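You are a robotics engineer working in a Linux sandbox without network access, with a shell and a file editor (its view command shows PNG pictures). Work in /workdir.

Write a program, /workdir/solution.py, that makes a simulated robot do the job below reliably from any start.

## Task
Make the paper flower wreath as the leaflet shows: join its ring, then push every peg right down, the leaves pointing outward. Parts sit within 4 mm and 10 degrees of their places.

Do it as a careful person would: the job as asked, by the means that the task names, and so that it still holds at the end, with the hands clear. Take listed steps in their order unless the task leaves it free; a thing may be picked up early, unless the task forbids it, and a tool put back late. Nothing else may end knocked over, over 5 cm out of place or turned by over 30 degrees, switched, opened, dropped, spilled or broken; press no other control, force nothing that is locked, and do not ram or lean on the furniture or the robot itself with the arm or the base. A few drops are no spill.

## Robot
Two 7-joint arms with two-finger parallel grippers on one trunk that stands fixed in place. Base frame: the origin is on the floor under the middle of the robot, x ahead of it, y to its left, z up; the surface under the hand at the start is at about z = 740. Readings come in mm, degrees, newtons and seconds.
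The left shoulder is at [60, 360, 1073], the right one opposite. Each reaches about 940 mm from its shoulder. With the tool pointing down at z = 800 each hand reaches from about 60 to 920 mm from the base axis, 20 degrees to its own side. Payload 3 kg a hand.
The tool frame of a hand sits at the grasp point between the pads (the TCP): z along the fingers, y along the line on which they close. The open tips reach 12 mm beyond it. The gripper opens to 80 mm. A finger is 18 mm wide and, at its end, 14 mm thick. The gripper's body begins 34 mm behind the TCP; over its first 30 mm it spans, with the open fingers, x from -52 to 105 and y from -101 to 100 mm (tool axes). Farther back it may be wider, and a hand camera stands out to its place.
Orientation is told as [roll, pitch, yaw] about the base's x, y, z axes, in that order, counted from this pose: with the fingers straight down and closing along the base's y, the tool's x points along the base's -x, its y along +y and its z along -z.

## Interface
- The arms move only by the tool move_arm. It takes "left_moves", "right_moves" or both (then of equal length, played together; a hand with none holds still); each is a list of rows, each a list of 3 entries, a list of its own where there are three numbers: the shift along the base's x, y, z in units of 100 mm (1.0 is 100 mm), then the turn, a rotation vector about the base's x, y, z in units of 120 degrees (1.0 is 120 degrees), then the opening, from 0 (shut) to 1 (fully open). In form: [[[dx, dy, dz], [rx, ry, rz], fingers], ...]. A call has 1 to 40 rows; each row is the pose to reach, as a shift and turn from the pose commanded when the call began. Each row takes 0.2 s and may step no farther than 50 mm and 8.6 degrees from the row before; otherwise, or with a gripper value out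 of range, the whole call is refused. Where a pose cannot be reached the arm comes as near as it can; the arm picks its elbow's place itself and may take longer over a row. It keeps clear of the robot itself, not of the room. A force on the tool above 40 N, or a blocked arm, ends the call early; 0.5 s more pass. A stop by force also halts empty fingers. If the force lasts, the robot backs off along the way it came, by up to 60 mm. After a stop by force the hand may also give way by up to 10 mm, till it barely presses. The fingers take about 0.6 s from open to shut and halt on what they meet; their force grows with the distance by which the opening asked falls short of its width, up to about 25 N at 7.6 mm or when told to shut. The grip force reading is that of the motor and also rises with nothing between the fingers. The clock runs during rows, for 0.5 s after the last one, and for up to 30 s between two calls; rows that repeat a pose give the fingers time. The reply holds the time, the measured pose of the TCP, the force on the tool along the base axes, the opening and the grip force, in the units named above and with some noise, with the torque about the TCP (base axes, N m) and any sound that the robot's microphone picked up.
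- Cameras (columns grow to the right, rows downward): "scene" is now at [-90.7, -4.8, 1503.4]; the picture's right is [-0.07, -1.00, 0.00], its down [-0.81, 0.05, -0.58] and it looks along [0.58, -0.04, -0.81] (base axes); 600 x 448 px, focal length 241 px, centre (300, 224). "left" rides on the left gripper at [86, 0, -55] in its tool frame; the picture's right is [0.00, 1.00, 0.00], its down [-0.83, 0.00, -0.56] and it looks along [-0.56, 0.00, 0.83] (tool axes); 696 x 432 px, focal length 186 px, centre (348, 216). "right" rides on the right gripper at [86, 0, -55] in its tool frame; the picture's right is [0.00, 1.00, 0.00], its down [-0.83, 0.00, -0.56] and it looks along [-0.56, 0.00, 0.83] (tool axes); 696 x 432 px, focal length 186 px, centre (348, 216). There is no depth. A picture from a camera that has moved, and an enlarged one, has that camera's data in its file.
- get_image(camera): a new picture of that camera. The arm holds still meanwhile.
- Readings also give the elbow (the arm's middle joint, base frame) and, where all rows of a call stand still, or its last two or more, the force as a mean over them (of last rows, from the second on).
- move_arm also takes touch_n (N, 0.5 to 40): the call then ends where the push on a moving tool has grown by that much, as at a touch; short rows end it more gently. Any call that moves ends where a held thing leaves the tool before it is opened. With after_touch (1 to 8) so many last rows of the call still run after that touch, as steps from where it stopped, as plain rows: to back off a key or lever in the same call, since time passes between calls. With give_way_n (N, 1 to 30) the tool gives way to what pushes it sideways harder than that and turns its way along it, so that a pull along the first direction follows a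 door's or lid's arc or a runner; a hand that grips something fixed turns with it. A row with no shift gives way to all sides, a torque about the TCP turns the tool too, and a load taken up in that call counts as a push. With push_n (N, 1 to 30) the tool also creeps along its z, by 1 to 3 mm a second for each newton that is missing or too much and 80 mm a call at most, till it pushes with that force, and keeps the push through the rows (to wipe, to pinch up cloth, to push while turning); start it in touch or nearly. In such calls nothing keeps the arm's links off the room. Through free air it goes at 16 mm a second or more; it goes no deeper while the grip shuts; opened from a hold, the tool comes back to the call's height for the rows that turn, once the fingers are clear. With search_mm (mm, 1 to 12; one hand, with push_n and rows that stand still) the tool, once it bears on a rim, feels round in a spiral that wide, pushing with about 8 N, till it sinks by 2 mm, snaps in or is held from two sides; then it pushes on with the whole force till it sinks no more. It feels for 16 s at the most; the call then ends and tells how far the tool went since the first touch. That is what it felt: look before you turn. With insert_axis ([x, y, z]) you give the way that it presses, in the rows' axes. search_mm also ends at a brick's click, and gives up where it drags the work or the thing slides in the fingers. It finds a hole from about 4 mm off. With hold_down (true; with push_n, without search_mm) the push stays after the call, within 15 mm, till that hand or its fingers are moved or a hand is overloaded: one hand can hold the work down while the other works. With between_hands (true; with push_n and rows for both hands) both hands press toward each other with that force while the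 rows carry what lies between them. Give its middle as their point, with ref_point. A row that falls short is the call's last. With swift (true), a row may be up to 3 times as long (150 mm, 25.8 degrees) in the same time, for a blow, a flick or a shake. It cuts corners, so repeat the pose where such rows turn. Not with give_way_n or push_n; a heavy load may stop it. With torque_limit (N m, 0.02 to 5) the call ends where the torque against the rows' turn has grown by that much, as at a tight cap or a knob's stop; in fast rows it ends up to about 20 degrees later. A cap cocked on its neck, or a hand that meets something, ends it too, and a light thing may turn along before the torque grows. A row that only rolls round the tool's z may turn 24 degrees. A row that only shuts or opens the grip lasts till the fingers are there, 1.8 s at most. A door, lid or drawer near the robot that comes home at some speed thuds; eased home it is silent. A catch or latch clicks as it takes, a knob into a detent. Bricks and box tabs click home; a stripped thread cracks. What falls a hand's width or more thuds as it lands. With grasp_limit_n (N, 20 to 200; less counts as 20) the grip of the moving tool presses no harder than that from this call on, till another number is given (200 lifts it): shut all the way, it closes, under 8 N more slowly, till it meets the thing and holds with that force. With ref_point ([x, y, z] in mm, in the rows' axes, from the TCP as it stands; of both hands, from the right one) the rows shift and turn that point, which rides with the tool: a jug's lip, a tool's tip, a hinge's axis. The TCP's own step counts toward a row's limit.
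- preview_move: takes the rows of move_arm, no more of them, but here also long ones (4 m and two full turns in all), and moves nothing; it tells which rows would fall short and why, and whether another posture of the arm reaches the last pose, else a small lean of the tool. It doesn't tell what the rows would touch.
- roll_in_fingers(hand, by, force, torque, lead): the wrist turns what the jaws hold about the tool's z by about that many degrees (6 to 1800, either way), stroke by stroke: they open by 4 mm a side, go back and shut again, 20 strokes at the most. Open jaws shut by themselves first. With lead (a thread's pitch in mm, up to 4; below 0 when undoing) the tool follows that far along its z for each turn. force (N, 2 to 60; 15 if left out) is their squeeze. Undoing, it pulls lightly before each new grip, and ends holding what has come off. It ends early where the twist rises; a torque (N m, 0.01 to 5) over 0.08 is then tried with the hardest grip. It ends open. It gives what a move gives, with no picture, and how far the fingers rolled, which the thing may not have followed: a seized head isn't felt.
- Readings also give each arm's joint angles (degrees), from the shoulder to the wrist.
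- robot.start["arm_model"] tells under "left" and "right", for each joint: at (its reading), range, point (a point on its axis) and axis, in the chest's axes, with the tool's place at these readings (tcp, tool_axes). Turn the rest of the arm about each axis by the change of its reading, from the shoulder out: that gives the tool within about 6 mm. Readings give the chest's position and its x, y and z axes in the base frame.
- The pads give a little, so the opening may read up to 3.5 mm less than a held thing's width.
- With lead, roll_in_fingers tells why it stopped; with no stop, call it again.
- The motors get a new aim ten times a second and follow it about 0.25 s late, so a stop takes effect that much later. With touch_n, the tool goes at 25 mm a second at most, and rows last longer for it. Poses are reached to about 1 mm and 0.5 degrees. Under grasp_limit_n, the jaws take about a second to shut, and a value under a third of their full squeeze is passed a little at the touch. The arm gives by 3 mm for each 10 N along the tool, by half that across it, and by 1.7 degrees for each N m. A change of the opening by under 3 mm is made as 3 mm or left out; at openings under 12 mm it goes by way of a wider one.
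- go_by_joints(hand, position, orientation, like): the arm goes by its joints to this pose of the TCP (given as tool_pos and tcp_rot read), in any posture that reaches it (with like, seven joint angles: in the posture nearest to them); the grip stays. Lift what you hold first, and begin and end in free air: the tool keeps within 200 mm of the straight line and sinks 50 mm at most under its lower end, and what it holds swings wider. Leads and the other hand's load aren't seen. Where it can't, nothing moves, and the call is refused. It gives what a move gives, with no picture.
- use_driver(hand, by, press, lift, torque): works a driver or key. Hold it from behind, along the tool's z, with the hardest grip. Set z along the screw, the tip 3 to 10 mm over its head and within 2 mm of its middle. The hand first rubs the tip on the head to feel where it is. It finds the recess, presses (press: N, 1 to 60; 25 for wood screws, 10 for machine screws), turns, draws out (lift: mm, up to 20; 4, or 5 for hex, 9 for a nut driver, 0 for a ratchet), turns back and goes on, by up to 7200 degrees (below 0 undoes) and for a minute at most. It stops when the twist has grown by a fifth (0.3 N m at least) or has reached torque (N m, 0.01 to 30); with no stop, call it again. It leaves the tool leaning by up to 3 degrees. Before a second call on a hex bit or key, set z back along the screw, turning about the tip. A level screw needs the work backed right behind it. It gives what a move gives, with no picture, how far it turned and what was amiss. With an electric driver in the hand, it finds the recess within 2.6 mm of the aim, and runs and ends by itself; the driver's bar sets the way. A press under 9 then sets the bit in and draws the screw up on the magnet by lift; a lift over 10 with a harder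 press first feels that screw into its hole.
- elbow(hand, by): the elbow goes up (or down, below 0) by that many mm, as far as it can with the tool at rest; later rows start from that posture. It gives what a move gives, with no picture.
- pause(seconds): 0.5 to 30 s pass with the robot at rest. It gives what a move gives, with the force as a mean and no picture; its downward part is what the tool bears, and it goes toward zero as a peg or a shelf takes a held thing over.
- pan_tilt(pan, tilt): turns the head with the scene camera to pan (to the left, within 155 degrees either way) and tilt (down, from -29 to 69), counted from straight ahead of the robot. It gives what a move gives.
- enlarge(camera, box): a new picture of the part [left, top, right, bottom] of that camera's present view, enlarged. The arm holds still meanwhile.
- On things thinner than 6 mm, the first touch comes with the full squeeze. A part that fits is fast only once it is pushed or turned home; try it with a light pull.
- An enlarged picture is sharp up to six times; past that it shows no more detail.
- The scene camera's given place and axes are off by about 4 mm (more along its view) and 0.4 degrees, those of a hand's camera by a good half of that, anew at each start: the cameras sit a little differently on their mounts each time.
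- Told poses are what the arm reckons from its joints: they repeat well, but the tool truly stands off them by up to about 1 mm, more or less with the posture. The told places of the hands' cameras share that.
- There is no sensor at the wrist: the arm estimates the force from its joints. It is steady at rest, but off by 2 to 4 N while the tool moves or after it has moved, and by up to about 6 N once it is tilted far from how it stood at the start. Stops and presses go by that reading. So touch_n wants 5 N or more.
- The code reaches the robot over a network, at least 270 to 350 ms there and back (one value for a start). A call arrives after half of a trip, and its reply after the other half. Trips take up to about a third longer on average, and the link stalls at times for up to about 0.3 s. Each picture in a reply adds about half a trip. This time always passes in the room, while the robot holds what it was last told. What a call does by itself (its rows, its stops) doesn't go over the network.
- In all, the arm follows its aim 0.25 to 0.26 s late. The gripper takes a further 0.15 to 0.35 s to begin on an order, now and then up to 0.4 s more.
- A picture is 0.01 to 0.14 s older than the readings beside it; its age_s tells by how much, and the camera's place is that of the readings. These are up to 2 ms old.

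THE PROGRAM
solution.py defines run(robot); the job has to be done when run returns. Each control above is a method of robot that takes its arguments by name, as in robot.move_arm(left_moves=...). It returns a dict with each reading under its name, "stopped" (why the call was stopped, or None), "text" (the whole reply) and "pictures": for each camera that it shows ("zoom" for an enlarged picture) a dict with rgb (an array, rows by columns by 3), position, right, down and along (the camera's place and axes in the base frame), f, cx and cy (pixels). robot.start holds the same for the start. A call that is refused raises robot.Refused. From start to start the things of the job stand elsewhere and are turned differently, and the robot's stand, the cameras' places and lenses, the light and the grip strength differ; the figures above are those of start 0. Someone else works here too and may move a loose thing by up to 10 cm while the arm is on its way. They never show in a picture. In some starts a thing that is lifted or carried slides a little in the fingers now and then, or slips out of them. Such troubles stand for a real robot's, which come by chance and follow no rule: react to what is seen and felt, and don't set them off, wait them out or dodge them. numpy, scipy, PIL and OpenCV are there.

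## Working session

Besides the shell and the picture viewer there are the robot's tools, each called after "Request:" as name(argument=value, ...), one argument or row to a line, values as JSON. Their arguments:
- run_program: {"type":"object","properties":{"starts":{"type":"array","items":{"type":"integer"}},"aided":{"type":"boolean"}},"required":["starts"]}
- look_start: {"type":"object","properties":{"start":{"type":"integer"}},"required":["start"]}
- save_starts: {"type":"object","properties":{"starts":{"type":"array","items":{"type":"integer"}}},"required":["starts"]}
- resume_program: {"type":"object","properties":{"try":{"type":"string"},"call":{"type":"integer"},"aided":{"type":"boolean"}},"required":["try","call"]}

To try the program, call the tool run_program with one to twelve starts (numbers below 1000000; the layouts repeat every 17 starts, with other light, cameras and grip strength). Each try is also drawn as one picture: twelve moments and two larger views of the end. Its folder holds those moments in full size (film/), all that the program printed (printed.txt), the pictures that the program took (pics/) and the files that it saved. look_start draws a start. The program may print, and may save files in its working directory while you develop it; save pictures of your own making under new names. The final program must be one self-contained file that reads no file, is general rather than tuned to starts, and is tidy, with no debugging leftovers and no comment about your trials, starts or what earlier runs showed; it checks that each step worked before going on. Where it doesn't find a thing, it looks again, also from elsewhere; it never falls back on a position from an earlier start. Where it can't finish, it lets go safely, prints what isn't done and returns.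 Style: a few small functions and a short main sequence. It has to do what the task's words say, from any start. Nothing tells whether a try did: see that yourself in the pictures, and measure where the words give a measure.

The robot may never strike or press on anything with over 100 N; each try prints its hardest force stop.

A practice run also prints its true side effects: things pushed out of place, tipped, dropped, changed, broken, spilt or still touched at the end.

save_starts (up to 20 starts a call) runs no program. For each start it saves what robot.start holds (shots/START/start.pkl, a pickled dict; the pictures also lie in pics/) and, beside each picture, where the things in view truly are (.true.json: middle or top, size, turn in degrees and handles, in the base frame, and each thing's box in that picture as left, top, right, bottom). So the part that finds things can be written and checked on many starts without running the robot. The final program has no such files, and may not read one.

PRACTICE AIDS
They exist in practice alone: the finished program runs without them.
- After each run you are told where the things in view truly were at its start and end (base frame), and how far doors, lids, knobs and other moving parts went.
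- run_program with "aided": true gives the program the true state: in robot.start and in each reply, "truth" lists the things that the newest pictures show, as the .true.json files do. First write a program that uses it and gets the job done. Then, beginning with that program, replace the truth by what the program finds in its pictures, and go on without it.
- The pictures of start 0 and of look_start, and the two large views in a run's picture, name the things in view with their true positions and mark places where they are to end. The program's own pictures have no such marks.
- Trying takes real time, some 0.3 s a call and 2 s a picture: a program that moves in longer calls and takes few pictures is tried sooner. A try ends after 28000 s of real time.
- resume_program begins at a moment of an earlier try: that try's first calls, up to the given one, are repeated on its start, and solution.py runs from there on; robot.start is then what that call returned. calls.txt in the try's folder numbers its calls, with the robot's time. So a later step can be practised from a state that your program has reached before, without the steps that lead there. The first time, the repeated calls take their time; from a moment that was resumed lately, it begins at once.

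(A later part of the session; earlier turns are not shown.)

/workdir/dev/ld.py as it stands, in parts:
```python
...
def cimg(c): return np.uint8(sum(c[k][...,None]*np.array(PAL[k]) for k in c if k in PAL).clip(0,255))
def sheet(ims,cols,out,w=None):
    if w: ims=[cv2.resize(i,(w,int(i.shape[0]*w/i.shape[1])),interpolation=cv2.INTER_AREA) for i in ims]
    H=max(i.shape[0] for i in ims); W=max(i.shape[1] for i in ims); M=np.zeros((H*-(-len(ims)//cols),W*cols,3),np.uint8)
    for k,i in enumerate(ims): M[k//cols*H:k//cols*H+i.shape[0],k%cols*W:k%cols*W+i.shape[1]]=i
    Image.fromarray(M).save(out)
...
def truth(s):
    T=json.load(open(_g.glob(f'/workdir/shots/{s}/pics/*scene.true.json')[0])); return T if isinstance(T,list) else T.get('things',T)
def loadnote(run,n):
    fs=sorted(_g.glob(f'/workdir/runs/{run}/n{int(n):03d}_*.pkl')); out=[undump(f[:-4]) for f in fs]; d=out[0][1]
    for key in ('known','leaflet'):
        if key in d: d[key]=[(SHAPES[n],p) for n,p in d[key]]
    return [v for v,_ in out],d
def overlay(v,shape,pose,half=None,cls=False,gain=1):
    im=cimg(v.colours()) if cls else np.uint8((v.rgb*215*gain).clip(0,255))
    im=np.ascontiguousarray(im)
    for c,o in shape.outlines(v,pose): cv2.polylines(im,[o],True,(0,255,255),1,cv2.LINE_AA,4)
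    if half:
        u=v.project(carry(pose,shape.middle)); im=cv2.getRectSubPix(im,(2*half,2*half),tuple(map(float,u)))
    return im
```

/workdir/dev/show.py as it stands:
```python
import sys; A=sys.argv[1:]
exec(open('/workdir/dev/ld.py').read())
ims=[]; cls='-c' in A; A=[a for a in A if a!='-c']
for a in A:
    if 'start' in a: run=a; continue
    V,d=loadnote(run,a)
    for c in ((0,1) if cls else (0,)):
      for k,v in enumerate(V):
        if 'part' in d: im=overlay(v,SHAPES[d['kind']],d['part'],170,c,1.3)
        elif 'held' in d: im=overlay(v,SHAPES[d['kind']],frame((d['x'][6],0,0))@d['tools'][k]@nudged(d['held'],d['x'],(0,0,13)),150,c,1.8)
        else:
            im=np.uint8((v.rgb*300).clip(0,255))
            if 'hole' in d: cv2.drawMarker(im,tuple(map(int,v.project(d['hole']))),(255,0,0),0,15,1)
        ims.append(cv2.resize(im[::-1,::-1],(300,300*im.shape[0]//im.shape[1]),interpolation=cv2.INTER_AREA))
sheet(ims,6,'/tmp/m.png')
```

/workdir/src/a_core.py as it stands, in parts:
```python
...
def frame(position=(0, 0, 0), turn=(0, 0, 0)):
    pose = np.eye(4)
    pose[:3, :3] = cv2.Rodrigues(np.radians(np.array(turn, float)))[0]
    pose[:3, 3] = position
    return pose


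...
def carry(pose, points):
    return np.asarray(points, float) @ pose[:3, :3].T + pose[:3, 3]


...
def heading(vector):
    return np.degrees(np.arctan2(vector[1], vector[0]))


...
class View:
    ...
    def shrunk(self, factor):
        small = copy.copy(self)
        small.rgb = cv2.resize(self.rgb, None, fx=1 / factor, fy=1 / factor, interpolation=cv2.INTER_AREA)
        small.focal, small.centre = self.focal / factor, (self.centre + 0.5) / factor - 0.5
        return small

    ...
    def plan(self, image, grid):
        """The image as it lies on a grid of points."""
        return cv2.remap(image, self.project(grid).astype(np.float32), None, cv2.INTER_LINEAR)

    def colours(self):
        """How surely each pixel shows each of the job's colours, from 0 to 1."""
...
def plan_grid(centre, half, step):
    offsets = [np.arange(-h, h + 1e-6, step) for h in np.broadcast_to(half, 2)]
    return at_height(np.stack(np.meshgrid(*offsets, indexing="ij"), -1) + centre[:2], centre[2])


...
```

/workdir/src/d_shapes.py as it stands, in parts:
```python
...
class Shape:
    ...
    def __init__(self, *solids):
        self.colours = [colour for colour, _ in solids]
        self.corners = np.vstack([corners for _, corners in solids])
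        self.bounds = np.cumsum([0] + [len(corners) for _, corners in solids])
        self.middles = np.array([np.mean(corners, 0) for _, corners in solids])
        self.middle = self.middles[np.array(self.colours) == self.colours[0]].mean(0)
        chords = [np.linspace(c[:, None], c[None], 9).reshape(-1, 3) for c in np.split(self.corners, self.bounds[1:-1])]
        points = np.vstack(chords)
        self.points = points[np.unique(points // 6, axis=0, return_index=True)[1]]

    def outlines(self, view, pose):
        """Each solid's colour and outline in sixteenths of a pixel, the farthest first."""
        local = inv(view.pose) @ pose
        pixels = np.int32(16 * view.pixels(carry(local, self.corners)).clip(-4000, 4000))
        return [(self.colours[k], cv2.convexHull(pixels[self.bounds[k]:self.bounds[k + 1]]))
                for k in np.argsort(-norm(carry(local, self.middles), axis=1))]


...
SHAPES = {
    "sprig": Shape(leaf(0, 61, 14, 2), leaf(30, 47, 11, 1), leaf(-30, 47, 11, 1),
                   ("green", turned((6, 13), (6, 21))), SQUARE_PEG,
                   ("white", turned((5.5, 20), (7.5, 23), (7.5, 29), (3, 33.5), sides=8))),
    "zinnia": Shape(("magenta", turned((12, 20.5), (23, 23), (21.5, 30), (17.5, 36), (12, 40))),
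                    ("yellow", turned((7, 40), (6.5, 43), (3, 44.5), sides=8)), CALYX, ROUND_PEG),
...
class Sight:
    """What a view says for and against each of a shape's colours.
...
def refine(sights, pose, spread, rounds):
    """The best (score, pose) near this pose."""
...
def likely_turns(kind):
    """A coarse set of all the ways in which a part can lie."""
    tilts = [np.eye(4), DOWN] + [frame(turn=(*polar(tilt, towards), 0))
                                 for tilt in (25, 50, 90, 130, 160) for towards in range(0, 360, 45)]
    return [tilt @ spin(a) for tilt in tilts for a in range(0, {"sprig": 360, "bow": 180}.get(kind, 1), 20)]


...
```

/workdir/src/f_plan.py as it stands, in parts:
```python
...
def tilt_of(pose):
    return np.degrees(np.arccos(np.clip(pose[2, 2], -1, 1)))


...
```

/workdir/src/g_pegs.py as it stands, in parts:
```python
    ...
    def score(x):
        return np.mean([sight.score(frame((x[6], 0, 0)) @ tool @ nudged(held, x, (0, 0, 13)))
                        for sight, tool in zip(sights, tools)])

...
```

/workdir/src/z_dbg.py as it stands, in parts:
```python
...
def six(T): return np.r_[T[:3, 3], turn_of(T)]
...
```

```bash
cd /workdir; cat runs/019_start0/log.txt | cut -c1-200; echo; cat runs/019_start2/log.txt | cut -c1-200; python3 dev/show.py 019_start0 42 51 62 019_start2 9 46 60
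```

```text
1 c14 cal left 792 [454.97 -24.5  766.57  -0.     0.    -0.17] [-1.46  2.37  0.32 -0.23 -0.04  0.37]
2 c23 cal right 804 [456.01 -25.32 767.98  -0.    -0.     0.06] [ 0.62 -0.22 -3.28 -0.15 -0.09  0.06]
3 c27 survey 3 spr[648. 302.] spr[576. 359.] spr[ 573. -433.] spr[ 615. -187.] zin[474. 260.] zin[321. 335.] zin[399. 335.] zin[399. 182.] mar[402. 260.] mar[324. 182.] mar[324. 260.] mar[300.  71.] b
4 c37 part sprig 683.96 [ 636.29 -157.24  771.12  103.78 -133.77  -23.88] 161.6
5 c38 grasp 117.63 [ 627.83 -153.21  747.57   78.42   -7.06   -0.24] [  -0.65    1.37   25.3    -2.58 -167.55  -29.54] 14
6 c41 SETBACK the fingers met something beside the sprig stopped in row 6 (right hand): the force on the tool changed by as much as was asked; the commanded pose now lies on the row's line, as far alo
7 c47 survey 3 spr[648. 302.] spr[576. 359.] spr[ 573. -433.] spr[ 615. -187.] zin[321. 335.] zin[399. 182.] zin[399. 335.] zin[474. 260.] mar[402. 260.] mar[324. 182.] mar[324. 260.] mar[300.  71.] b
8 c57 part sprig 619.26 [ 649.79 -196.41  771.37  -36.36 -173.74   -1.79] 177.26
9 c58 grasp 104.53 [ 648.83 -195.7   746.39  -23.64    1.64    2.2 ] [ -0.  -0.  25.   0. 180.   0.] 14
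10 c61 SETBACK the fingers met something beside the sprig stopped in row 7 (right hand): the force on the tool changed by as much as was asked; the commanded pose now lies on the row's line, as far al
11 c67 survey 3 spr[648. 302.] spr[576. 359.] spr[ 573. -433.] spr[ 615. -187.] zin[321. 335.] zin[474. 260.] zin[399. 182.] zin[399. 335.] mar[402. 260.] mar[324. 182.] mar[324. 260.] mar[300.  71.] 
12 c77 part sprig 620.16 [ 649.53 -196.98  771.51  -37.44 -173.62   -2.82] 177.02
13 c78 grasp 106.45 [ 648.69 -195.99  746.54  -24.34    2.28    1.93] [ -0.   0.  25.  -0. 180.  -0.] 14
14 c81 SETBACK the fingers met something beside the sprig stopped in row 7 (right hand): the force on the tool changed by as much as was asked; the commanded pose now lies on the row's line, as far al
15 c87 survey 3 spr[648. 302.] spr[576. 359.] spr[ 573. -433.] spr[ 615. -187.] zin[399. 182.] zin[474. 260.] zin[321. 335.] zin[399. 335.] mar[402. 260.] mar[324. 182.] mar[324. 260.] mar[300.  71.] 
16 c97 part zinnia 1522.29 [403.77 183.74 749.6   -1.73  -2.41  -1.7 ] 2.97
17 c98 grasp 2.09 [402.39 184.76 782.56 -46.7   -1.76  -2.39] [  0.   0.  33.  -0.  -0. -45.] 46
18 c102 gap 44.8 [ 1.01  0.29 -0.29  0.21 -0.18 -0.31]
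19 c111 held zinnia -87.82 [-0.33  0.11  1.8   0.76  3.44  0.    0.36]
20 c111 SETBACK the zinnia is not in the fingers as planned None
21 c113 set_down 0.05 [561.01 145.68 767.98] [560.85 147.34 780.94 -90.    -3.15  -1.66] 0.0
22 c124 survey 3 spr[648. 302.] spr[576. 359.] spr[ 573. -433.] spr[ 615. -187.] zin[552. 143.] zin[474. 260.] zin[321. 335.] zin[399. 335.] mar[402. 260.] mar[324. 182.] mar[324. 260.] mar[300.  71.]
23 c134 part zinnia 1528.71 [561.83 145.5  748.17  -2.31  -1.1    3.87] 2.56
24 c135 grasp 0.81 [ 561.16  146.81  781.14 -191.13   -2.28   -1.17] [ -0.   0.  33.   0.  -0. 165.] 46
25 c139 gap 45.9 [-0.24  0.15  0.24 -0.19  0.31  0.01]
26 c148 held zinnia -119.73 [0.09 0.54 3.   4.38 0.27 0.   0.67]
27 c148 SETBACK the zinnia is not in the fingers as planned None
28 c150 set_down 0.39 [369.01 130.68 767.98] [368.66 129.98 779.3  -75.     2.42  -3.29] 0.58
29 c161 survey 3 spr[648. 302.] spr[576. 359.] spr[ 573. -433.] spr[ 615. -187.] zin[363. 128.] zin[474. 260.] zin[321. 335.] zin[399. 335.] mar[402. 260.] mar[324. 182.] mar[324. 260.] mar[300.  71.]
30 c171 part zinnia 1322.69 [370.31 131.18 748.31  -0.3   -3.21   6.35] 3.23
31 c172 grasp 0.83 [368.45 131.24 781.26 -83.65  -0.12  -3.22] [  0.   0.  33.  -0.  -0. -90.] 46
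32 c176 gap 45.9 [ 0.49 -0.28 -0.46 -0.01 -0.13  0.03]
33 c185 held zinnia -130.67 [-1.68 -0.88  3.64  1.01  5.75 -0.    0.86]
34 c185 SETBACK the zinnia is not in the fingers as planned None
35 c187 set_down 0.21 [564.01 151.68 767.98] [563.03 150.31 779.35  45.     4.87   3.27] 0.0
36 c198 survey 3 spr[648. 302.] spr[576. 359.] spr[ 573. -433.] spr[ 615. -187.] zin[558. 149.] zin[474. 260.] zin[321. 335.] zin[399. 335.] mar[402. 260.] mar[324. 182.] mar[324. 260.] mar[300.  71.]
37 c208 part marigold 2269.88 [301.94  67.68 749.18 -11.48  -6.07  -2.1 ] 12.99
38 c209 grasp 1.09 [298.59  74.3  781.34 -62.1  -11.59  -5.86] [ -0.   0.  33.  -0.  -0. -60.] 46
39 c213 gap 44.0 [ 0.01 -0.04  0.45  0.03  0.09 -0.07]
40 c222 held marigold 847.4 [-0.11  0.54  3.05 12.98  7.79  0.    0.81]
41 c223 seat 0 5.58 [536.42   5.82 783.74  -9.87  -2.38 -14.86]
42 c225 hole 0.17 [-0.8  0.8  0. ]
43 c225 SETBACK the hole for the marigold is not in sight None
44 c227 set_down 1.19 [375.01 127.68 767.98] [373.73 131.38 778.77 -75.   -12.68  -3.58] 1.88
45 c238 survey 3 spr[648. 302.] spr[576. 359.] spr[ 573. -433.] spr[ 615. -187.] zin[558. 149.] zin[474. 260.] zin[321. 335.] zin[399. 335.] mar[402. 260.] mar[324. 182.] mar[324. 260.] mar[375. 128.]
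46 c248 part marigold 2259.39 [379.59 127.12 748.81  -6.94 -12.17   2.66] 14.01
47 c249 grasp 1.83 [372.56 130.92 780.82 -57.33  -6.66 -12.33] [  0.  -0.  33.  -0.  -0. -60.] 46
48 c253 gap 45.1 [-0.36  0.43  0.47  0.08  0.04 -0.06]
49 c262 held marigold 870.11 [-1.05 -0.52  2.79  9.14 12.61  0.    0.75]
50 c263 seat 0 8.38 [537.89   8.33 784.1  -54.89  -8.01 -13.28]
51 c265 hole 0.22 [-0.9  0.6  0. ]
52 c269 tap [0 0] 6.2 [0.21 0.01] [0.3, -1.4, -1.3]
53 c270 home 12.68 [-0.7, 3.5, 13.5]
54 c282 part marigold 1872.67 [544.61   4.06 754.28  -7.7  -11.78   3.48] 14.07
55 c282 check [  4.29  -3.67  -0.4   -9.66 -10.3  -16.48]
56 c286 survey 3 spr[648. 302.] spr[576. 359.] spr[ 573. -433.] spr[ 615. -187.] zin[558. 149.] zin[474. 260.] zin[399. 335.] zin[321. 335.] mar[402. 263.] mar[324. 182.] mar[324. 260.] bow[489. 374.]
57 c296 part bow 1839.16 [488.01 381.22 747.1   -0.72  -1.52  72.67] 1.57
58 c297 grasp 4.2 [487.26 381.08 775.09  72.67   0.3   -1.54] [ 0.  0. 28. -0. -0. -0.] 18
59 c301 gap 17.8 [ 0.16 -0.09 -0.01  0.12  0.34 -0.03]
60 c311 held bow 309.37 [-0.29  0.03  3.58 -0.47  0.76  0.4   0.62]
61 c312 seat 0 13.96 [589.49 -24.55 779.12 -90.31  -0.41  -0.35]
62 c314 hole 0.49 [ 1.  -0.6  0. ]
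63 c320 tap [0 0] 7.21 [ 0.33 -0.1 ] [0.4, 0.1, -0.3]
64 c321 home 12.22 [-4.7, 5.4, 12.4]
65 c333 part bow 1726.18 [593.18 -24.92 752.47  -2.68  -2.66  89.45] 3.4
66 c333 check [ 0.24 -2.47 -2.22 -3.4   0.01 -0.58]

1 c14 cal left 594 [456.03 126.44 767.67   0.    -0.    -0.56] [ 0.69  2.09 -1.59  0.24  0.    0.39]
2 c26 cal right 797 [456.86 124.52 767.17   0.    -0.24  -0.04] [ 1.08  0.14 -3.5  -0.12 -0.17  0.17]
3 c30 survey 3 spr[616. -97.] spr[ 610. -229.] spr[769. 389.] spr[583. 434.] zin[289. 167.] zin[310. 275.] zin[400. 482.] zin[322. 482.] mar[439. 335.] mar[400. 407.] mar[325. 410.] mar[310.  35.] bow
4 c40 part sprig 1516.11 [ 634.85 -128.17  740.28   -5.56   -0.68  112.98] 4.74
5 c41 grasp 4.41 [ 632.71 -127.1   769.18  113.05   -2.11   -4.24] [-0. -0. 29. -0. -0. -0.] 14
6 c45 gap 13.9 [ 0.45  0.2  -0.01 -0.07  0.29 -0.16]
7 c54 held sprig 474.13 [ 0.17  0.42 -0.61 -1.01 -0.65 -1.06 -1.93]
8 c55 seat 0 2.88 [520.3  187.19 783.75  46.18   0.08   1.19]
9 c57 hole 0.48 [0.  0.4 0. ]
10 c67 tap [0 0] 6.45 [-0.46  0.54] [-2.1, 2.1, -0.3]
11 c68 home 13.95 [-3.1, -0.7, 7.9]
12 c80 part sprig 1308.73 [520.93 189.57 755.03   0.93   1.06  45.53] 1.38
13 c80 check [1.33 0.52 0.89 1.41 0.78 0.57]
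14 c85 survey 3 spr[ 607. -229.] spr[769. 389.] spr[583. 434.] zin[289. 167.] zin[310. 275.] zin[322. 482.] zin[400. 482.] mar[439. 335.] mar[400. 407.] mar[325. 410.] mar[310.  35.] bow[478. 530.]
15 c95 part zinnia 1277.15 [295.48 168.87 749.01  -2.15  -1.76   2.23] 2.78
16 c96 preview left hand would fall short: row 4 (row 4: joint 4 at its end (1 is at the shoulder); short by 33.0 mm and 0.0 degrees; another posture of the arm reaches the last pose)
17 c97 preview left hand would fall short: row 3 (row 3: joint 4 at its end (1 is at the shoulder); short by 33.0 mm and 0.0 degrees; another posture of the arm reaches the last pose)
18 c98 preview left hand would fall short: row 4 (row 4: joint 4 at its end (1 is at the shoulder); short by 33.0 mm and 0.0 degrees; another posture of the arm reaches the last pose)
19 c99 preview left hand would fall short: row 8, 9 (row 8: joint 7 at its end (1 is at the shoulder); short by 0.0 mm and 4.0 degrees; another posture of the arm reaches the last pose)
20 c100 preview left hand would fall short: row 3 (row 3: joint 4 at its end (1 is at the shoulder); short by 33.0 mm and 0.0 degrees; another posture of the arm reaches the last pose)
21 c101 grasp 0.8 [ 294.44  170.09  781.97 -102.76   -2.12   -1.81] [   0.   -0.   33.   -0.   -0. -105.] 46
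22 c105 gap 39.4 [ 0.84 -0.56  0.72 -0.07 -0.03 -0.1 ]
23 c120 held zinnia -79.16 [-1.02  0.57  1.7   1.6   1.29  0.    1.33]
24 c120 SETBACK the zinnia is not in the fingers as planned None
25 c122 set_down 0.12 [561.86 304.52 767.17] [561.69 305.43 780.09 -75.    -0.66  -1.74] 0.27
26 c133 survey 3 spr[ 610. -229.] spr[769. 389.] spr[583. 434.] zin[310. 275.] zin[400. 482.] zin[553. 296.] zin[322. 482.] mar[439. 335.] mar[400. 407.] mar[325. 410.] mar[310.  35.] bow[487. 527.]
27 c143 part zinnia 761.53 [563.47 302.65 748.02  -4.67  -2.69   2.88] 5.39
28 c144 grasp 0.89 [561.86 305.3  780.88  32.88  -4.6   -2.8 ] [ 0.  0. 33.  0. -0. 30.] 46
29 c148 gap 38.9 [ 0.25  0.6  -0.48 -0.19  0.24 -0.15]
30 c158 held zinnia -148.32 [-1.95  1.25  4.17  8.58  3.11  0.    1.23]
31 c158 SETBACK the zinnia is not in the fingers as planned None
32 c160 preview left hand would fall short: row 7, 8 (row 7: joint 7 at its end (1 is at the shoulder); short by 2.0 mm and 9.0 degrees; another posture of the arm reaches the last pose)
33 c161 preview left hand would fall short: row 7, 8 (row 7: joint 7 at its end (1 is at the shoulder); short by 2.0 mm and 24.0 degrees; another posture of the arm reaches the last pose)
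34 c162 set_down 1.13 [519.86 283.52 767.17] [ 518.92  282.11  778.89 -165.      7.86    0.42] 1.12
35 c175 survey 3 spr[ 610. -229.] spr[769. 389.] spr[583. 434.] zin[562. 266.] mar[439. 335.] mar[310.  35.] bow[487. 527.]
36 c188 part zinnia 900.21 [561.63 269.48 787.94 -92.08 113.02 -18.83] 143.95
37 c189 grasp 47.38 [580.55 274.94 765.25  17.8   -2.65   3.32] [  -1.29   -2.23   29.94   71.59 -124.01   26.06] 46
38 c193 gap 38.3 [ 1.12  0.62 -0.09 -0.32 -0.17  0.15]
39 c195 set_down 31.09 [552.86 328.52 767.17] [553.31 328.98 771.15 -45.   -19.52 -19.37] 112.67
40 c204 survey 3 spr[ 610. -229.] spr[769. 389.] spr[583. 434.] zin[310. 275.] zin[553. 308.] zin[400. 482.] zin[325. 482.] mar[439. 335.] mar[403. 410.] mar[325. 410.] mar[310.  35.] bow[487. 527.]
41 c217 part marigold 2187.51 [314.96  38.65 749.88  14.07  -8.54   2.97] 16.46
42 c218 grasp 1.26 [310.32  30.53 781.53  62.99  14.29  -8.17] [-0.  0. 33.  0. -0. 60.] 46
43 c222 gap 41.6 [ 0.15 -0.54 -0.22  0.29 -0.16  0.01]
44 c231 held marigold 867.24 [ -0.03  -1.29   0.61 -16.05   5.98   0.    -1.85]
45 c232 seat 0 3.11 [545.26 153.13 786.28 139.92   9.01  14.46]
46 c234 hole 0.22 [0. 0. 0.]
47 c241 tap [0 0] 3.07 [-0.17  0.67] [-3.4, -0.8, 5.1]
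48 c245 tap [1.7 0. ] 1.47 [2.47 0.42] [-3.3, -1.5, 8.8]
49 c256 tap [0.85 1.47] 1.47 [1.29 2.05] [-5.3, -1.7, 7.3]
50 c267 tap [-0.85  1.47] 6.86 [-0.85  1.39] [-0.3, 2.1, -0.3]
51 c268 home 14.45 [-3.8, 0.3, 8.3]
52 c280 part marigold 1731.99 [545.81 163.21 754.17  12.81  -8.28   1.12] 15.25
53 c280 check [  6.97   5.66  -0.07  11.27 -10.18 -18.74]
54 c284 survey 3 spr[ 610. -229.] spr[769. 389.] spr[583. 434.] zin[313. 275.] zin[553. 308.] zin[400. 482.] zin[322. 482.] mar[439. 335.] mar[400. 407.] mar[325. 410.] bow[487. 527.]
55 c294 part bow 2017.17 [481.32 531.81 748.98  -0.78  -5.53 163.43] 3.88
56 c295 grasp 0.35 [ 480.87  530.25  772.93 -106.48    3.72   -1.09] [-0. -0. 24.  0. -0. 90.] 73
57 c300 gap 71.3 [ 0.06  0.21  0.83  0.31  0.02 -0.28]
58 c309 held bow 208.98 [-0.58  2.28  1.57  5.8   0.07  0.79  0.95]
59 c310 seat 0 0.16 [589.97 124.48 776.22  -0.54  -0.33   5.59]
60 c312 hole 0.48 [-0.8  2.5  0. ]
61 c324 tap [0 0] 6.51 [-0.56 -0.14] [0.8, -0.2, 2.2]
62 c325 home 13.1 [-5.7, 0.9, 15.5]
63 c337 part bow 1628.85 [594.15 127.54 753.14  -3.77  -4.21  88.55] 5.1
64 c337 check [ 0.22 -3.43 -1.31 -4.86 -0.28 -1.34]
```

View /tmp/m.png

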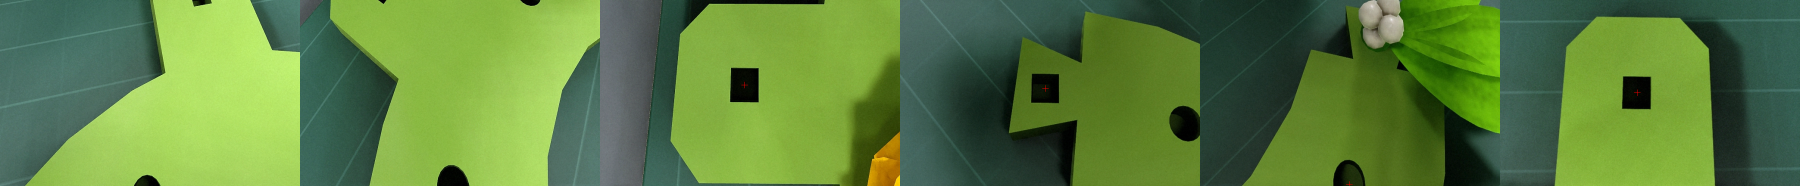

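```bash
cd /workdir; cat > dev/show2.py <<'EOF'
import sys; A=sys.argv[1:]
exec(open('/workdir/dev/ld.py').read())
ims=[]
for a in A:
    if 'start' in a: run=a; continue
    V,d=loadnote(run,a)
    for v in V:
        im=overlay(v,SHAPES[d['kind']],d['part'],None,0,1.2)
        ims.append(im[::-1,::-1])
sheet(ims,3,'/tmp/m.png',w=560)
EOF
python3 dev/show2.py 019_start0 4 8 019_start2 4 12; python3 - <<'EOF'
exec(open('/workdir/dev/ld.py').read())
for t in truth(0):
    if 'sprig' in str(t.get('name')): print(t)
EOF
```

```text
{'name': 'leaf sprig', 'centre': [571.0, 356.0, 764.0], 'size': [74.0, 49.0, 33.0], 'yaw': 101.0, 'tilt': 5, 'foot_top_z': [745.0, 784.0], 'box': [189, 198, 208, 209]}
{'name': 'leaf sprig', 'centre': [660.0, 307.0, 749.0], 'size': [74.0, 49.0, 33.0], 'yaw': 176.0, 'tilt': 15, 'foot_top_z': [724.0, 774.0], 'box': [209, 180, 220, 196]}
{'name': 'leaf sprig', 'centre': [621.0, -183.0, 754.0], 'size': [74.0, 49.0, 33.0], 'yaw': -25.0, 'tilt': 23, 'foot_top_z': [725.0, 783.0], 'box': [325, 187, 336, 196]}
{'name': 'leaf sprig', 'centre': [580.0, -438.0, 754.0], 'size': [74.0, 49.0, 33.0], 'yaw': -175.0, 'tilt': 28, 'foot_top_z': [719.0, 789.0], 'box': [387, 184, 397, 202]}
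```

View /tmp/m.png

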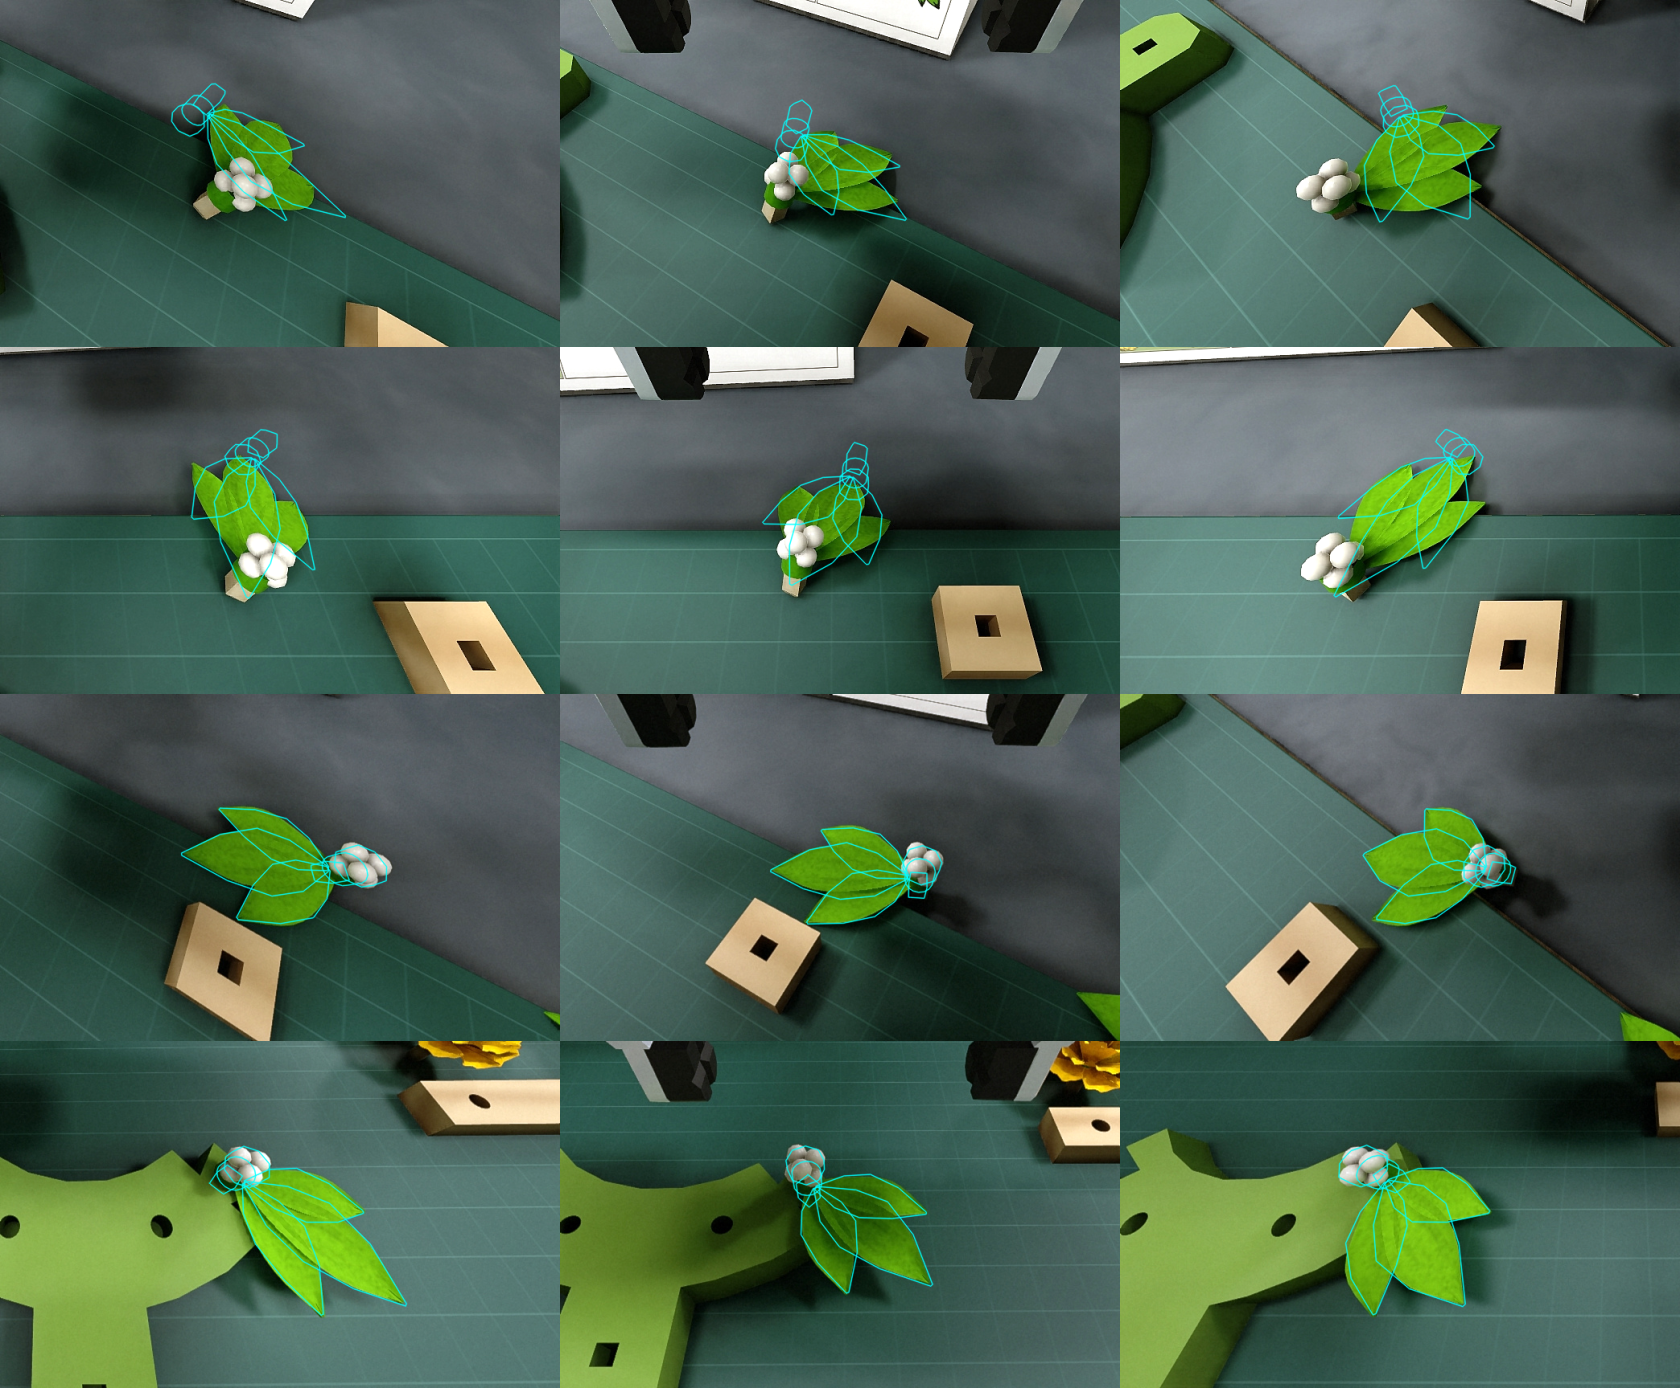

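```bash
cd /workdir; cat > /tmp/t1.py <<'EOF'
exec(open('/workdir/dev/ld.py').read())
import time
for run,n in (('019_start0',4),('019_start0',8),('019_start0',12),('019_start2',4)):
    V,d=loadnote(run,n); kind=d['kind']; near=d['point']; shape=SHAPES[kind]
    coarse, fine = ([Sight(view.shrunk(factor), shape, near, d['known'], d['leaflet']) for view in V] for factor in (5, 2))
    grid = np.stack([plan_grid((*near[:2], z), 36, 3) for z in range(745, 796, 3)])
    filled = np.min([[s.view.plan(s.evidence[..., 0], layer) for layer in grid] for s in fine], 0).clip(0)
    centre = grid.reshape(-1, 3)[gaussian_filter(filled, 4, mode="constant").argmax()]
    poses = [frame(centre) @ turn @ frame(-shape.middle) for turn in likely_turns(kind)]
    t=time.time()
    sc=np.array([np.mean([s.score(p) for s in coarse]) for p in poses]); print('centre',centre,'t',time.time()-t, shape.middle)
    o=np.argsort(-sc)
    for k in o[:10]:
        t=time.time(); s,p=refine(coarse,poses[k],np.array([4,4,4,12,12,12]),10)
        print(round(sc[k]),round(tilt_of(poses[k])),round(heading(poses[k][:,0])),'->',round(s),round(tilt_of(p)),round(heading(p[:,0])),carry(p,shape.middle),round(time.time()-t,2))
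    if n==4 and run[-1]=='0': sheet([cimg(v.colours())[::-1,::-1] for v in V],3,'/tmp/m.png',w=500)
EOF
python3 /tmp/t1.py
```

```text
centre [ 624.01 -184.32  757.  ] t 0.1324920654296875 [20.77 -0.   15.9 ]
549 160 159 -> 718 174 156 [ 629.89 -187.42  754.97] 0.07
487 160 -92 -> 747 161 -105 [ 626.3  -175.72  755.38] 0.07
483 180 160 -> 725 171 156 [ 630.57 -187.97  754.93] 0.07
483 160 180 -> 708 172 157 [ 630.33 -187.63  754.32] 0.06
472 160 149 -> 709 174 157 [ 630.12 -188.23  755.09] 0.06
471 160 151 -> 711 174 157 [ 630.24 -187.66  755.15] 0.06
469 160 172 -> 706 168 157 [ 630.75 -186.86  754.31] 0.06
469 160 161 -> 705 175 156 [ 629.37 -187.65  756.33] 0.06
464 160 168 -> 715 173 157 [ 630.09 -187.34  754.19] 0.06
463 160 -99 -> 749 162 -102 [ 625.97 -175.7   754.7 ] 0.06
centre [ 624.01 -187.32  757.  ] t 0.13068771362304688 [20.77 -0.   15.9 ]
514 160 159 -> 682 177 154 [ 630.37 -189.58  755.79] 0.06
510 160 151 -> 674 174 155 [ 630.14 -188.42  754.75] 0.06
459 180 160 -> 679 176 155 [ 630.14 -188.86  755.58] 0.06
447 160 149 -> 678 178 156 [ 631.7  -188.76  755.11] 0.06
434 160 149 -> 677 178 159 [ 630.47 -187.42  755.72] 0.06
428 180 140 -> 674 176 154 [ 629.99 -189.04  755.  ] 0.06
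427 130 -178 -> 569 154 177 [ 629.41 -187.49  758.54] 0.07
424 160 161 -> 650 177 152 [ 629.79 -189.35  754.16] 0.06
424 160 138 -> 659 178 154 [ 630.42 -187.75  754.85] 0.06
423 25 162 -> 659 4 157 [ 630.49 -188.39  755.3 ] 0.06
centre [ 624.01 -187.32  757.  ] t 0.13274550437927246 [20.77 -0.   15.9 ]
518 160 151 -> 673 174 155 [ 629.37 -188.57  755.91] 0.06
518 160 159 -> 660 172 157 [ 629.51 -188.42  755.99] 0.06
442 180 160 -> 664 176 156 [ 630.3  -188.08  754.58] 0.07
438 180 140 -> 685 176 156 [ 629.89 -188.42  755.65] 0.07
436 160 149 -> 679 176 156 [ 630.1  -187.94  756.26] 0.07
436 160 138 -> 665 176 156 [ 631.49 -188.55  754.72] 0.07
429 130 -178 -> 669 177 155 [ 629.91 -187.96  755.63] 0.07
429 160 149 -> 673 178 157 [ 630.43 -187.74  755.48] 0.06
428 160 161 -> 672 175 154 [ 630.24 -188.56  755.08] 0.06
420 160 172 -> 649 173 158 [ 631.49 -187.57  753.82] 0.07
centre [ 621.86 -100.48  757.  ] t 0.13014936447143555 [20.77 -0.   15.9 ]
807 0 120 -> 1504 4 115 [ 625.22 -108.61  756.4 ] 0.07
789 25 118 -> 1527 9 112 [ 625.06 -108.93  756.13] 0.06
783 160 109 -> 1359 168 111 [ 624.52 -109.26  755.16] 0.06
776 160 118 -> 1370 172 111 [ 624.74 -109.19  754.97] 0.06
766 160 159 -> 1108 170 -174 [630.87 -98.61 754.54] 0.06
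747 160 151 -> 1087 166 180 [ 631.07 -100.8   754.14] 0.07
738 160 180 -> 1102 170 -178 [630.69 -99.57 754.89] 0.06
733 160 172 -> 1101 172 -174 [630.67 -98.97 755.55] 0.06
727 25 121 -> 1532 4 116 [ 625.6  -108.77  754.92] 0.06
725 130 99 -> 1331 168 110 [ 623.43 -109.35  755.78] 0.07
```

View /tmp/m.png

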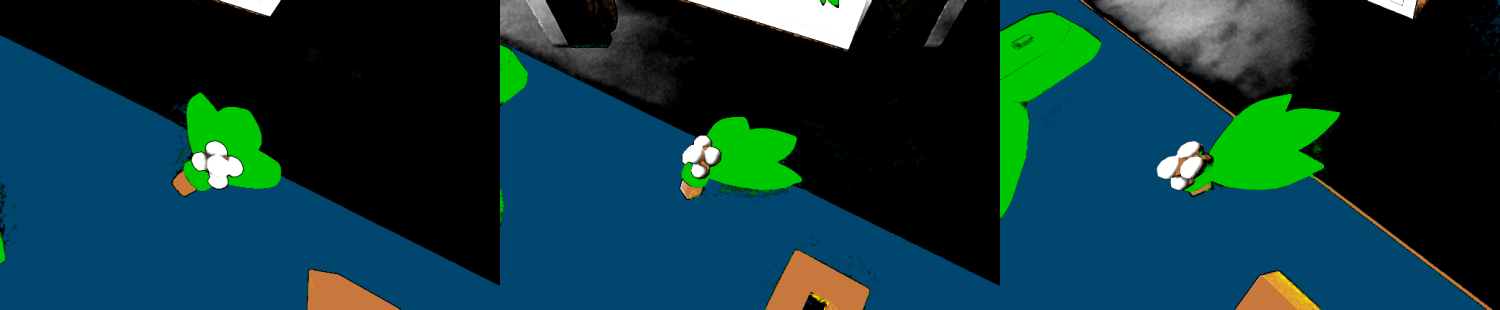

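```bash
cd /workdir; cat > /tmp/t1.py <<'EOF'
exec(open('/workdir/dev/ld.py').read())
import time
for run,n in (('019_start0',4),('019_start0',8),('019_start2',4),('019_start2',12)):
  for pw in (1,2.5):
    V,d=loadnote(run,n); kind=d['kind']; near=d['point']; shape=SHAPES[kind]
    coarse, fine = ([Sight(view.shrunk(factor), shape, near, d['known'], d['leaflet']) for view in V] for factor in (5, 2))
    for s in coarse+fine:
        s.inks={k:tuple(x*(pw if k!='green' else 1) for x in v) for k,v in s.inks.items()}
    grid = np.stack([plan_grid((*near[:2], z), 36, 3) for z in range(745, 796, 3)])
    filled = np.min([[s.view.plan(s.evidence[..., 0], layer) for layer in grid] for s in fine], 0).clip(0)
    centre = grid.reshape(-1, 3)[gaussian_filter(filled, 4, mode="constant").argmax()]
    poses = [frame(centre) @ turn @ frame(-shape.middle) for turn in likely_turns(kind)]
    t=time.time()
    sc=np.array([np.mean([s.score(p) for s in coarse]) for p in poses])
    o=np.argsort(-sc)
    res=[(refine(coarse,poses[k],np.array([6,6,6,12,12,12]),6),j) for j,k in enumerate(o[:150])]
    res.sort(key=lambda r:-r[0][0])
    print(run,n,pw,round(time.time()-t,1),[(round(s),round(tilt_of(p)),round(heading(p[:,0])),j) for (s,p),j in res[:8]])
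    s,p=refine(fine,res[0][0][1],np.array([2,2,2,5,5,5]),25); print('  ',round(s),six(p),tilt_of(p),heading(p[:,0]))
EOF
python3 /tmp/t1.py
```

```text
019_start0 4 1 6.1 [(1267, 14, -28, 100), (1243, 13, -30, 61), (1169, 20, -29, 141), (1143, 12, -29, 143), (1135, 19, -30, 101), (1107, 16, -33, 98), (1098, 16, -35, 134), (936, 30, -40, 97)]
   1295 [ 592.48 -169.8   749.73    4.32   17.24  -25.18] 17.624556642498817 -25.31605204278261
019_start0 4 2.5 6.0 [(1288, 20, -23, 57), (1187, 14, -33, 146), (1161, 8, -30, 37), (1099, 20, -34, 17), (919, 31, -40, 44), (870, 39, -47, 33), (736, 28, -45, 102), (680, 35, -55, 74)]
   1483 [ 592.23 -169.56  750.2     4.51   17.73  -25.09] 18.144624747533907 -25.21662564078179
019_start0 8 1 6.1 [(670, 179, 156, 44), (668, 177, 158, 31), (660, 172, 152, 22), (657, 177, 153, 24), (655, 179, 160, 2), (652, 172, 158, 10), (652, 5, 157, 96), (651, 176, 150, 4)]
   619 [ 649.08 -197.57  771.57  -38.54 -173.79   -2.85] 177.31685652881382 155.0204639902804
019_start0 8 2.5 6.1 [(1355, 10, -30, 58), (1322, 12, -35, 27), (1155, 8, -32, 60), (1138, 14, -23, 129), (1061, 29, -39, 61), (1052, 21, -44, 136), (741, 33, -52, 120), (485, 177, 154, 2)]
   1652 [ 592.07 -169.88  750.35    4.04   18.06  -25.2 ] 18.355026947831934 -25.422544691386715
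019_start2 4 1 6.2 [(1530, 8, 114, 0), (1529, 6, 113, 111), (1506, 12, 113, 1), (1499, 7, 112, 83), (1466, 8, 111, 37), (1461, 8, 119, 93), (1459, 12, 116, 32), (1458, 10, 117, 25)]
   1510 [ 634.66 -128.14  740.24   -5.37   -0.74  112.71] 4.588274937421864 112.68499658992533
019_start2 4 2.5 6.2 [(1489, 9, 114, 102), (1481, 9, 116, 104), (1462, 8, 118, 3), (1461, 10, 118, 110), (1459, 8, 112, 122), (1438, 12, 118, 1), (1432, 13, 118, 0), (1418, 16, 117, 89)]
   1547 [ 634.81 -128.12  740.59   -5.47    0.14  113.04] 4.621999359993908 113.02609889712996
019_start2 12 1 6.3 [(752, 162, -109, 4), (752, 170, -45, 79), (750, 156, -111, 6), (750, 162, -110, 30), (749, 161, -115, 29), (748, 164, -117, 23), (744, 168, -38, 123), (744, 164, -116, 5)]
   761 [ 562.23  238.75  775.87   82.25 -138.16   -8.08] 160.14562366458063 -116.72142290545924
019_start2 12 2.5 6.6 [(544, 174, -33, 67), (541, 166, -34, 57), (503, 166, -55, 147), (500, 158, -30, 64), (497, 164, -51, 104), (496, 170, -46, 144), (495, 168, -48, 111), (482, 168, -54, 81)]
   587 [ 514.27  230.4   778.11 -169.53   51.88  -11.2 ] 172.39670963778076 -34.26706178246728
```

```bash
cd /workdir; python3 - <<'EOF'
import re
p='src/d_shapes.py'; s=open(p).read()
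old=s[s.index("        self.middle = self.middles["):s.index("    def outlines")]
new='''        chords = np.vstack([np.linspace(c[:, None], c[None], 9).reshape(-1, 3) for _, c in solids])
        self.points = chords[np.unique(chords // 6, axis=0, return_index=True)[1]]
        self.middle = self.points.mean(0)

'''
s=s.replace(old,new); open(p,'w').write(s)
EOF
python3 - <<'EOF'
exec(open('/workdir/dev/ld.py').read())
for k,s in SHAPES.items(): print(k,s.middle,len(s.points))
EOF
sed -i 's/o\[:150\]/o[:40]/' /tmp/t1.py; python3 /tmp/t1.py
```

```text
Traceback (most recent call last):
  File "<stdin>", line 1, in <module>
  File "<string>", line 3, in <module>
  File "/workdir/src/d_shapes.py", line 58, in <module>
    "arc": Shape(*arc_solids()),
           ~~~~~^^^^^^^^^^^^^^^
  File "/workdir/src/d_shapes.py", line 12, in __init__
    chords = np.vstack([np.linspace(c[:, None], c[None], 9).reshape(-1, 3) for _, c in solids])
                                    ~^^^^^^^^^
TypeError: list indices must be integers or slices, not tuple
Traceback (most recent call last):
  File "/tmp/t1.py", line 1, in <module>
    exec(open('/workdir/dev/ld.py').read())
    ~~~~^^^^^^^^^^^^^^^^^^^^^^^^^^^^^^^^^^^
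  File "<string>", line 3, in <module>
  File "/workdir/src/d_shapes.py", line 58, in <module>
    "arc": Shape(*arc_solids()),
           ~~~~~^^^^^^^^^^^^^^^
  File "/workdir/src/d_shapes.py", line 12, in __init__
    chords = np.vstack([np.linspace(c[:, None], c[None], 9).reshape(-1, 3) for _, c in solids])
                                    ~^^^^^^^^^
TypeError: list indices must be integers or slices, not tuple
```

```bash
cd /workdir; python3 - <<'EOF'
p='src/d_shapes.py'; s=open(p).read()
s=s.replace('''        chords = np.vstack([np.linspace(c[:, None], c[None], 9).reshape(-1, 3) for _, c in solids])
''','''        chords = np.vstack([np.linspace(c[:, None], c[None], 9).reshape(-1, 3)
                            for c in np.split(self.corners, self.bounds[1:-1])])
''')
open(p,'w').write(s)
EOF
python3 - <<'EOF'
exec(open('/workdir/dev/ld.py').read())
for k,s in SHAPES.items(): print(k,s.middle,len(s.points))
EOF
python3 /tmp/t1.py
```

```text
sprig [19.19  0.18 18.49] 121
zinnia [-0.1   0.28 27.11] 240
marigold [-0.16  0.28 28.7 ] 268
bow [ 0.02  0.08 22.34] 167
arc [77.27 -0.14 -7.07] 561
hanger [86.42 -0.13 -7.  ] 664
leaflet [ 74.    0.  128.5] 45
019_start0 4 1 1.8 [(1229, 17, -31, 20), (1102, 15, -35, 30), (831, 164, -30, 26), (726, 161, -100, 8), (724, 158, -105, 17), (716, 169, 157, 3), (713, 157, -103, 9), (707, 162, -103, 12)]
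   1297 [ 592.37 -169.75  749.7     4.21   17.51  -24.99] 17.868176631487657 -25.150608195428156
019_start0 4 2.5 1.8 [(1118, 20, -37, 34), (500, 174, 161, 9), (498, 158, -98, 29), (484, 166, 164, 30), (483, 170, 161, 1), (479, 161, -113, 8), (478, 165, -99, 38), (475, 165, 163, 11)]
   1485 [ 592.17 -169.69  750.24    4.29   17.83  -24.96] 18.19701470405758 -25.124713909181413
019_start0 8 1 1.8 [(671, 178, 158, 10), (666, 4, 159, 8), (658, 179, 153, 11), (656, 172, 159, 1), (653, 177, 153, 14), (651, 173, 152, 15), (651, 2, 159, 27), (646, 172, 152, 22)]
   622 [ 649.4  -197.13  771.55  -37.66 -173.57   -1.96] 177.3076546396985 155.53524943587416
019_start0 8 2.5 1.8 [(464, 173, 161, 7), (463, 175, 155, 3), (460, 172, 159, 8), (460, 170, 152, 29), (459, 176, 150, 31), (457, 175, 150, 4), (456, 171, 161, 32), (448, 168, 152, 14)]
   435 [ 649.67 -197.43  771.54  -37.59 -175.06   -3.96] 177.3114482836374 155.78838508263954
019_start2 4 1 1.9 [(1521, 3, 115, 6), (1504, 3, 114, 28), (1485, 3, 116, 4), (1478, 14, 116, 39), (1463, 3, 115, 12), (1417, 13, 119, 0), (1310, 167, 113, 30), (1305, 163, 108, 13)]
   1515 [ 635.17 -128.04  740.34   -6.48   -1.47  112.96] 5.621789794533215 112.93035046316743
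019_start2 4 2.5 1.9 [(1482, 11, 115, 3), (1468, 2, 116, 4), (1344, 18, 121, 14), (1313, 9, 119, 33), (1021, 158, 112, 9), (1017, 167, 117, 21), (1016, 161, 116, 6), (1015, 163, 117, 27)]
   1549 [ 634.91 -128.02  740.47   -5.29   -0.34  113.17] 4.479878496540529 113.1485983815047
019_start2 12 1 1.8 [(760, 160, -113, 9), (752, 157, -115, 21), (748, 161, -112, 36), (747, 165, -119, 16), (746, 164, -111, 23), (746, 161, -111, 24), (744, 161, -121, 13), (743, 162, -118, 10)]
   761 [ 561.02  239.23  776.22   84.97 -137.73   -8.89] 161.01172262022214 -115.09650416854913
019_start2 12 2.5 1.8 [(461, 166, -47, 38), (453, 157, -83, 11), (448, 159, -109, 7), (448, 159, -101, 12), (446, 158, -101, 1), (445, 156, -101, 5), (444, 161, -106, 19), (444, 160, -85, 9)]
   586 [515.18 231.7  778.38 170.96 -54.84  10.59] 173.2500704429206 -35.67735584760988
```

```bash
cd /workdir; sed -i 's/        self.middle = self.points.mean(0)/        self.middle = self.middles[0]/' src/d_shapes.py; python3 /tmp/t1.py
```

```text
019_start0 4 1 1.8 [(1309, 16, -26, 3), (1255, 16, -30, 0), (1252, 17, -26, 4), (1240, 16, -29, 2), (1225, 20, -26, 1), (1200, 12, -31, 9), (1199, 20, -28, 5), (1177, 12, -28, 14)]
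   1296 [ 592.36 -169.67  749.89    4.42   17.66  -25.05] 18.061376830298222 -25.189610636968716
019_start0 4 2.5 1.8 [(1387, 14, -30, 6), (1373, 16, -31, 1), (1371, 15, -29, 0), (1354, 18, -25, 4), (1317, 17, -31, 23), (1302, 15, -29, 18), (1136, 16, -37, 2), (1050, 22, -39, 3)]
   1485 [ 592.29 -169.7   750.15    4.13   17.74  -25.08] 18.072473070059587 -25.26983083443128
019_start0 8 1 1.8 [(1251, 17, -23, 4), (1213, 13, -28, 5), (1211, 18, -30, 2), (1184, 12, -26, 0), (1156, 13, -28, 34), (1136, 13, -33, 3), (1095, 11, -25, 18), (1094, 19, -32, 1)]
   1335 [ 592.2  -169.91  750.01    4.34   17.64  -25.07] 18.02526199991546 -25.217166343992915
019_start0 8 2.5 1.8 [(1404, 18, -22, 1), (1401, 19, -28, 34), (1382, 19, -31, 2), (1371, 23, -28, 5), (1247, 16, -34, 4), (1233, 11, -32, 30), (1226, 25, -35, 0), (1175, 21, -29, 3)]
   1651 [ 592.06 -169.85  750.43    3.89   18.41  -25.19] 18.659921495948492 -25.454871085929845
019_start2 4 1 1.7 [(1544, 3, 114, 1), (1531, 7, 116, 5), (1486, 3, 115, 12), (1481, 3, 118, 36), (1467, 15, 117, 6), (1464, 9, 116, 21), (1335, 20, 119, 8), (1332, 173, 110, 10)]
   1515 [ 635.21 -127.93  740.2    -6.21   -1.77  113.09] 5.458715942563108 113.06170157484809
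019_start2 4 2.5 1.7 [(1466, 8, 115, 4), (1445, 12, 118, 32), (1396, 7, 117, 5), (1355, 18, 117, 16), (1344, 7, 117, 20), (1284, 19, 122, 10), (1268, 170, -11, 9), (1260, 164, -10, 2)]
   1545 [ 634.99 -128.14  740.6    -5.76   -0.15  113.07] 4.871211110925801 113.05108734839733
019_start2 12 1 1.7 [(1210, 2, 47, 38), (1207, 8, 45, 24), (1148, 4, 43, 17), (1144, 4, 47, 21), (1144, 7, 48, 33), (1137, 9, 46, 15), (1137, 8, 47, 5), (1133, 10, 45, 18)]
   1311 [520.6  189.96 754.88   1.51   1.02  45.14] 1.7730697285084132 45.14860443704686
019_start2 12 2.5 1.8 [(1090, 9, 43, 8), (1067, 9, 43, 1), (1066, 4, 46, 36), (1051, 11, 45, 17), (1016, 13, 42, 35), (1011, 6, 44, 16), (976, 7, 41, 21), (938, 9, 37, 12)]
   1322 [520.21 190.17 755.23   1.6    1.47  44.74] 2.1164621615835717 44.75863548632528
```

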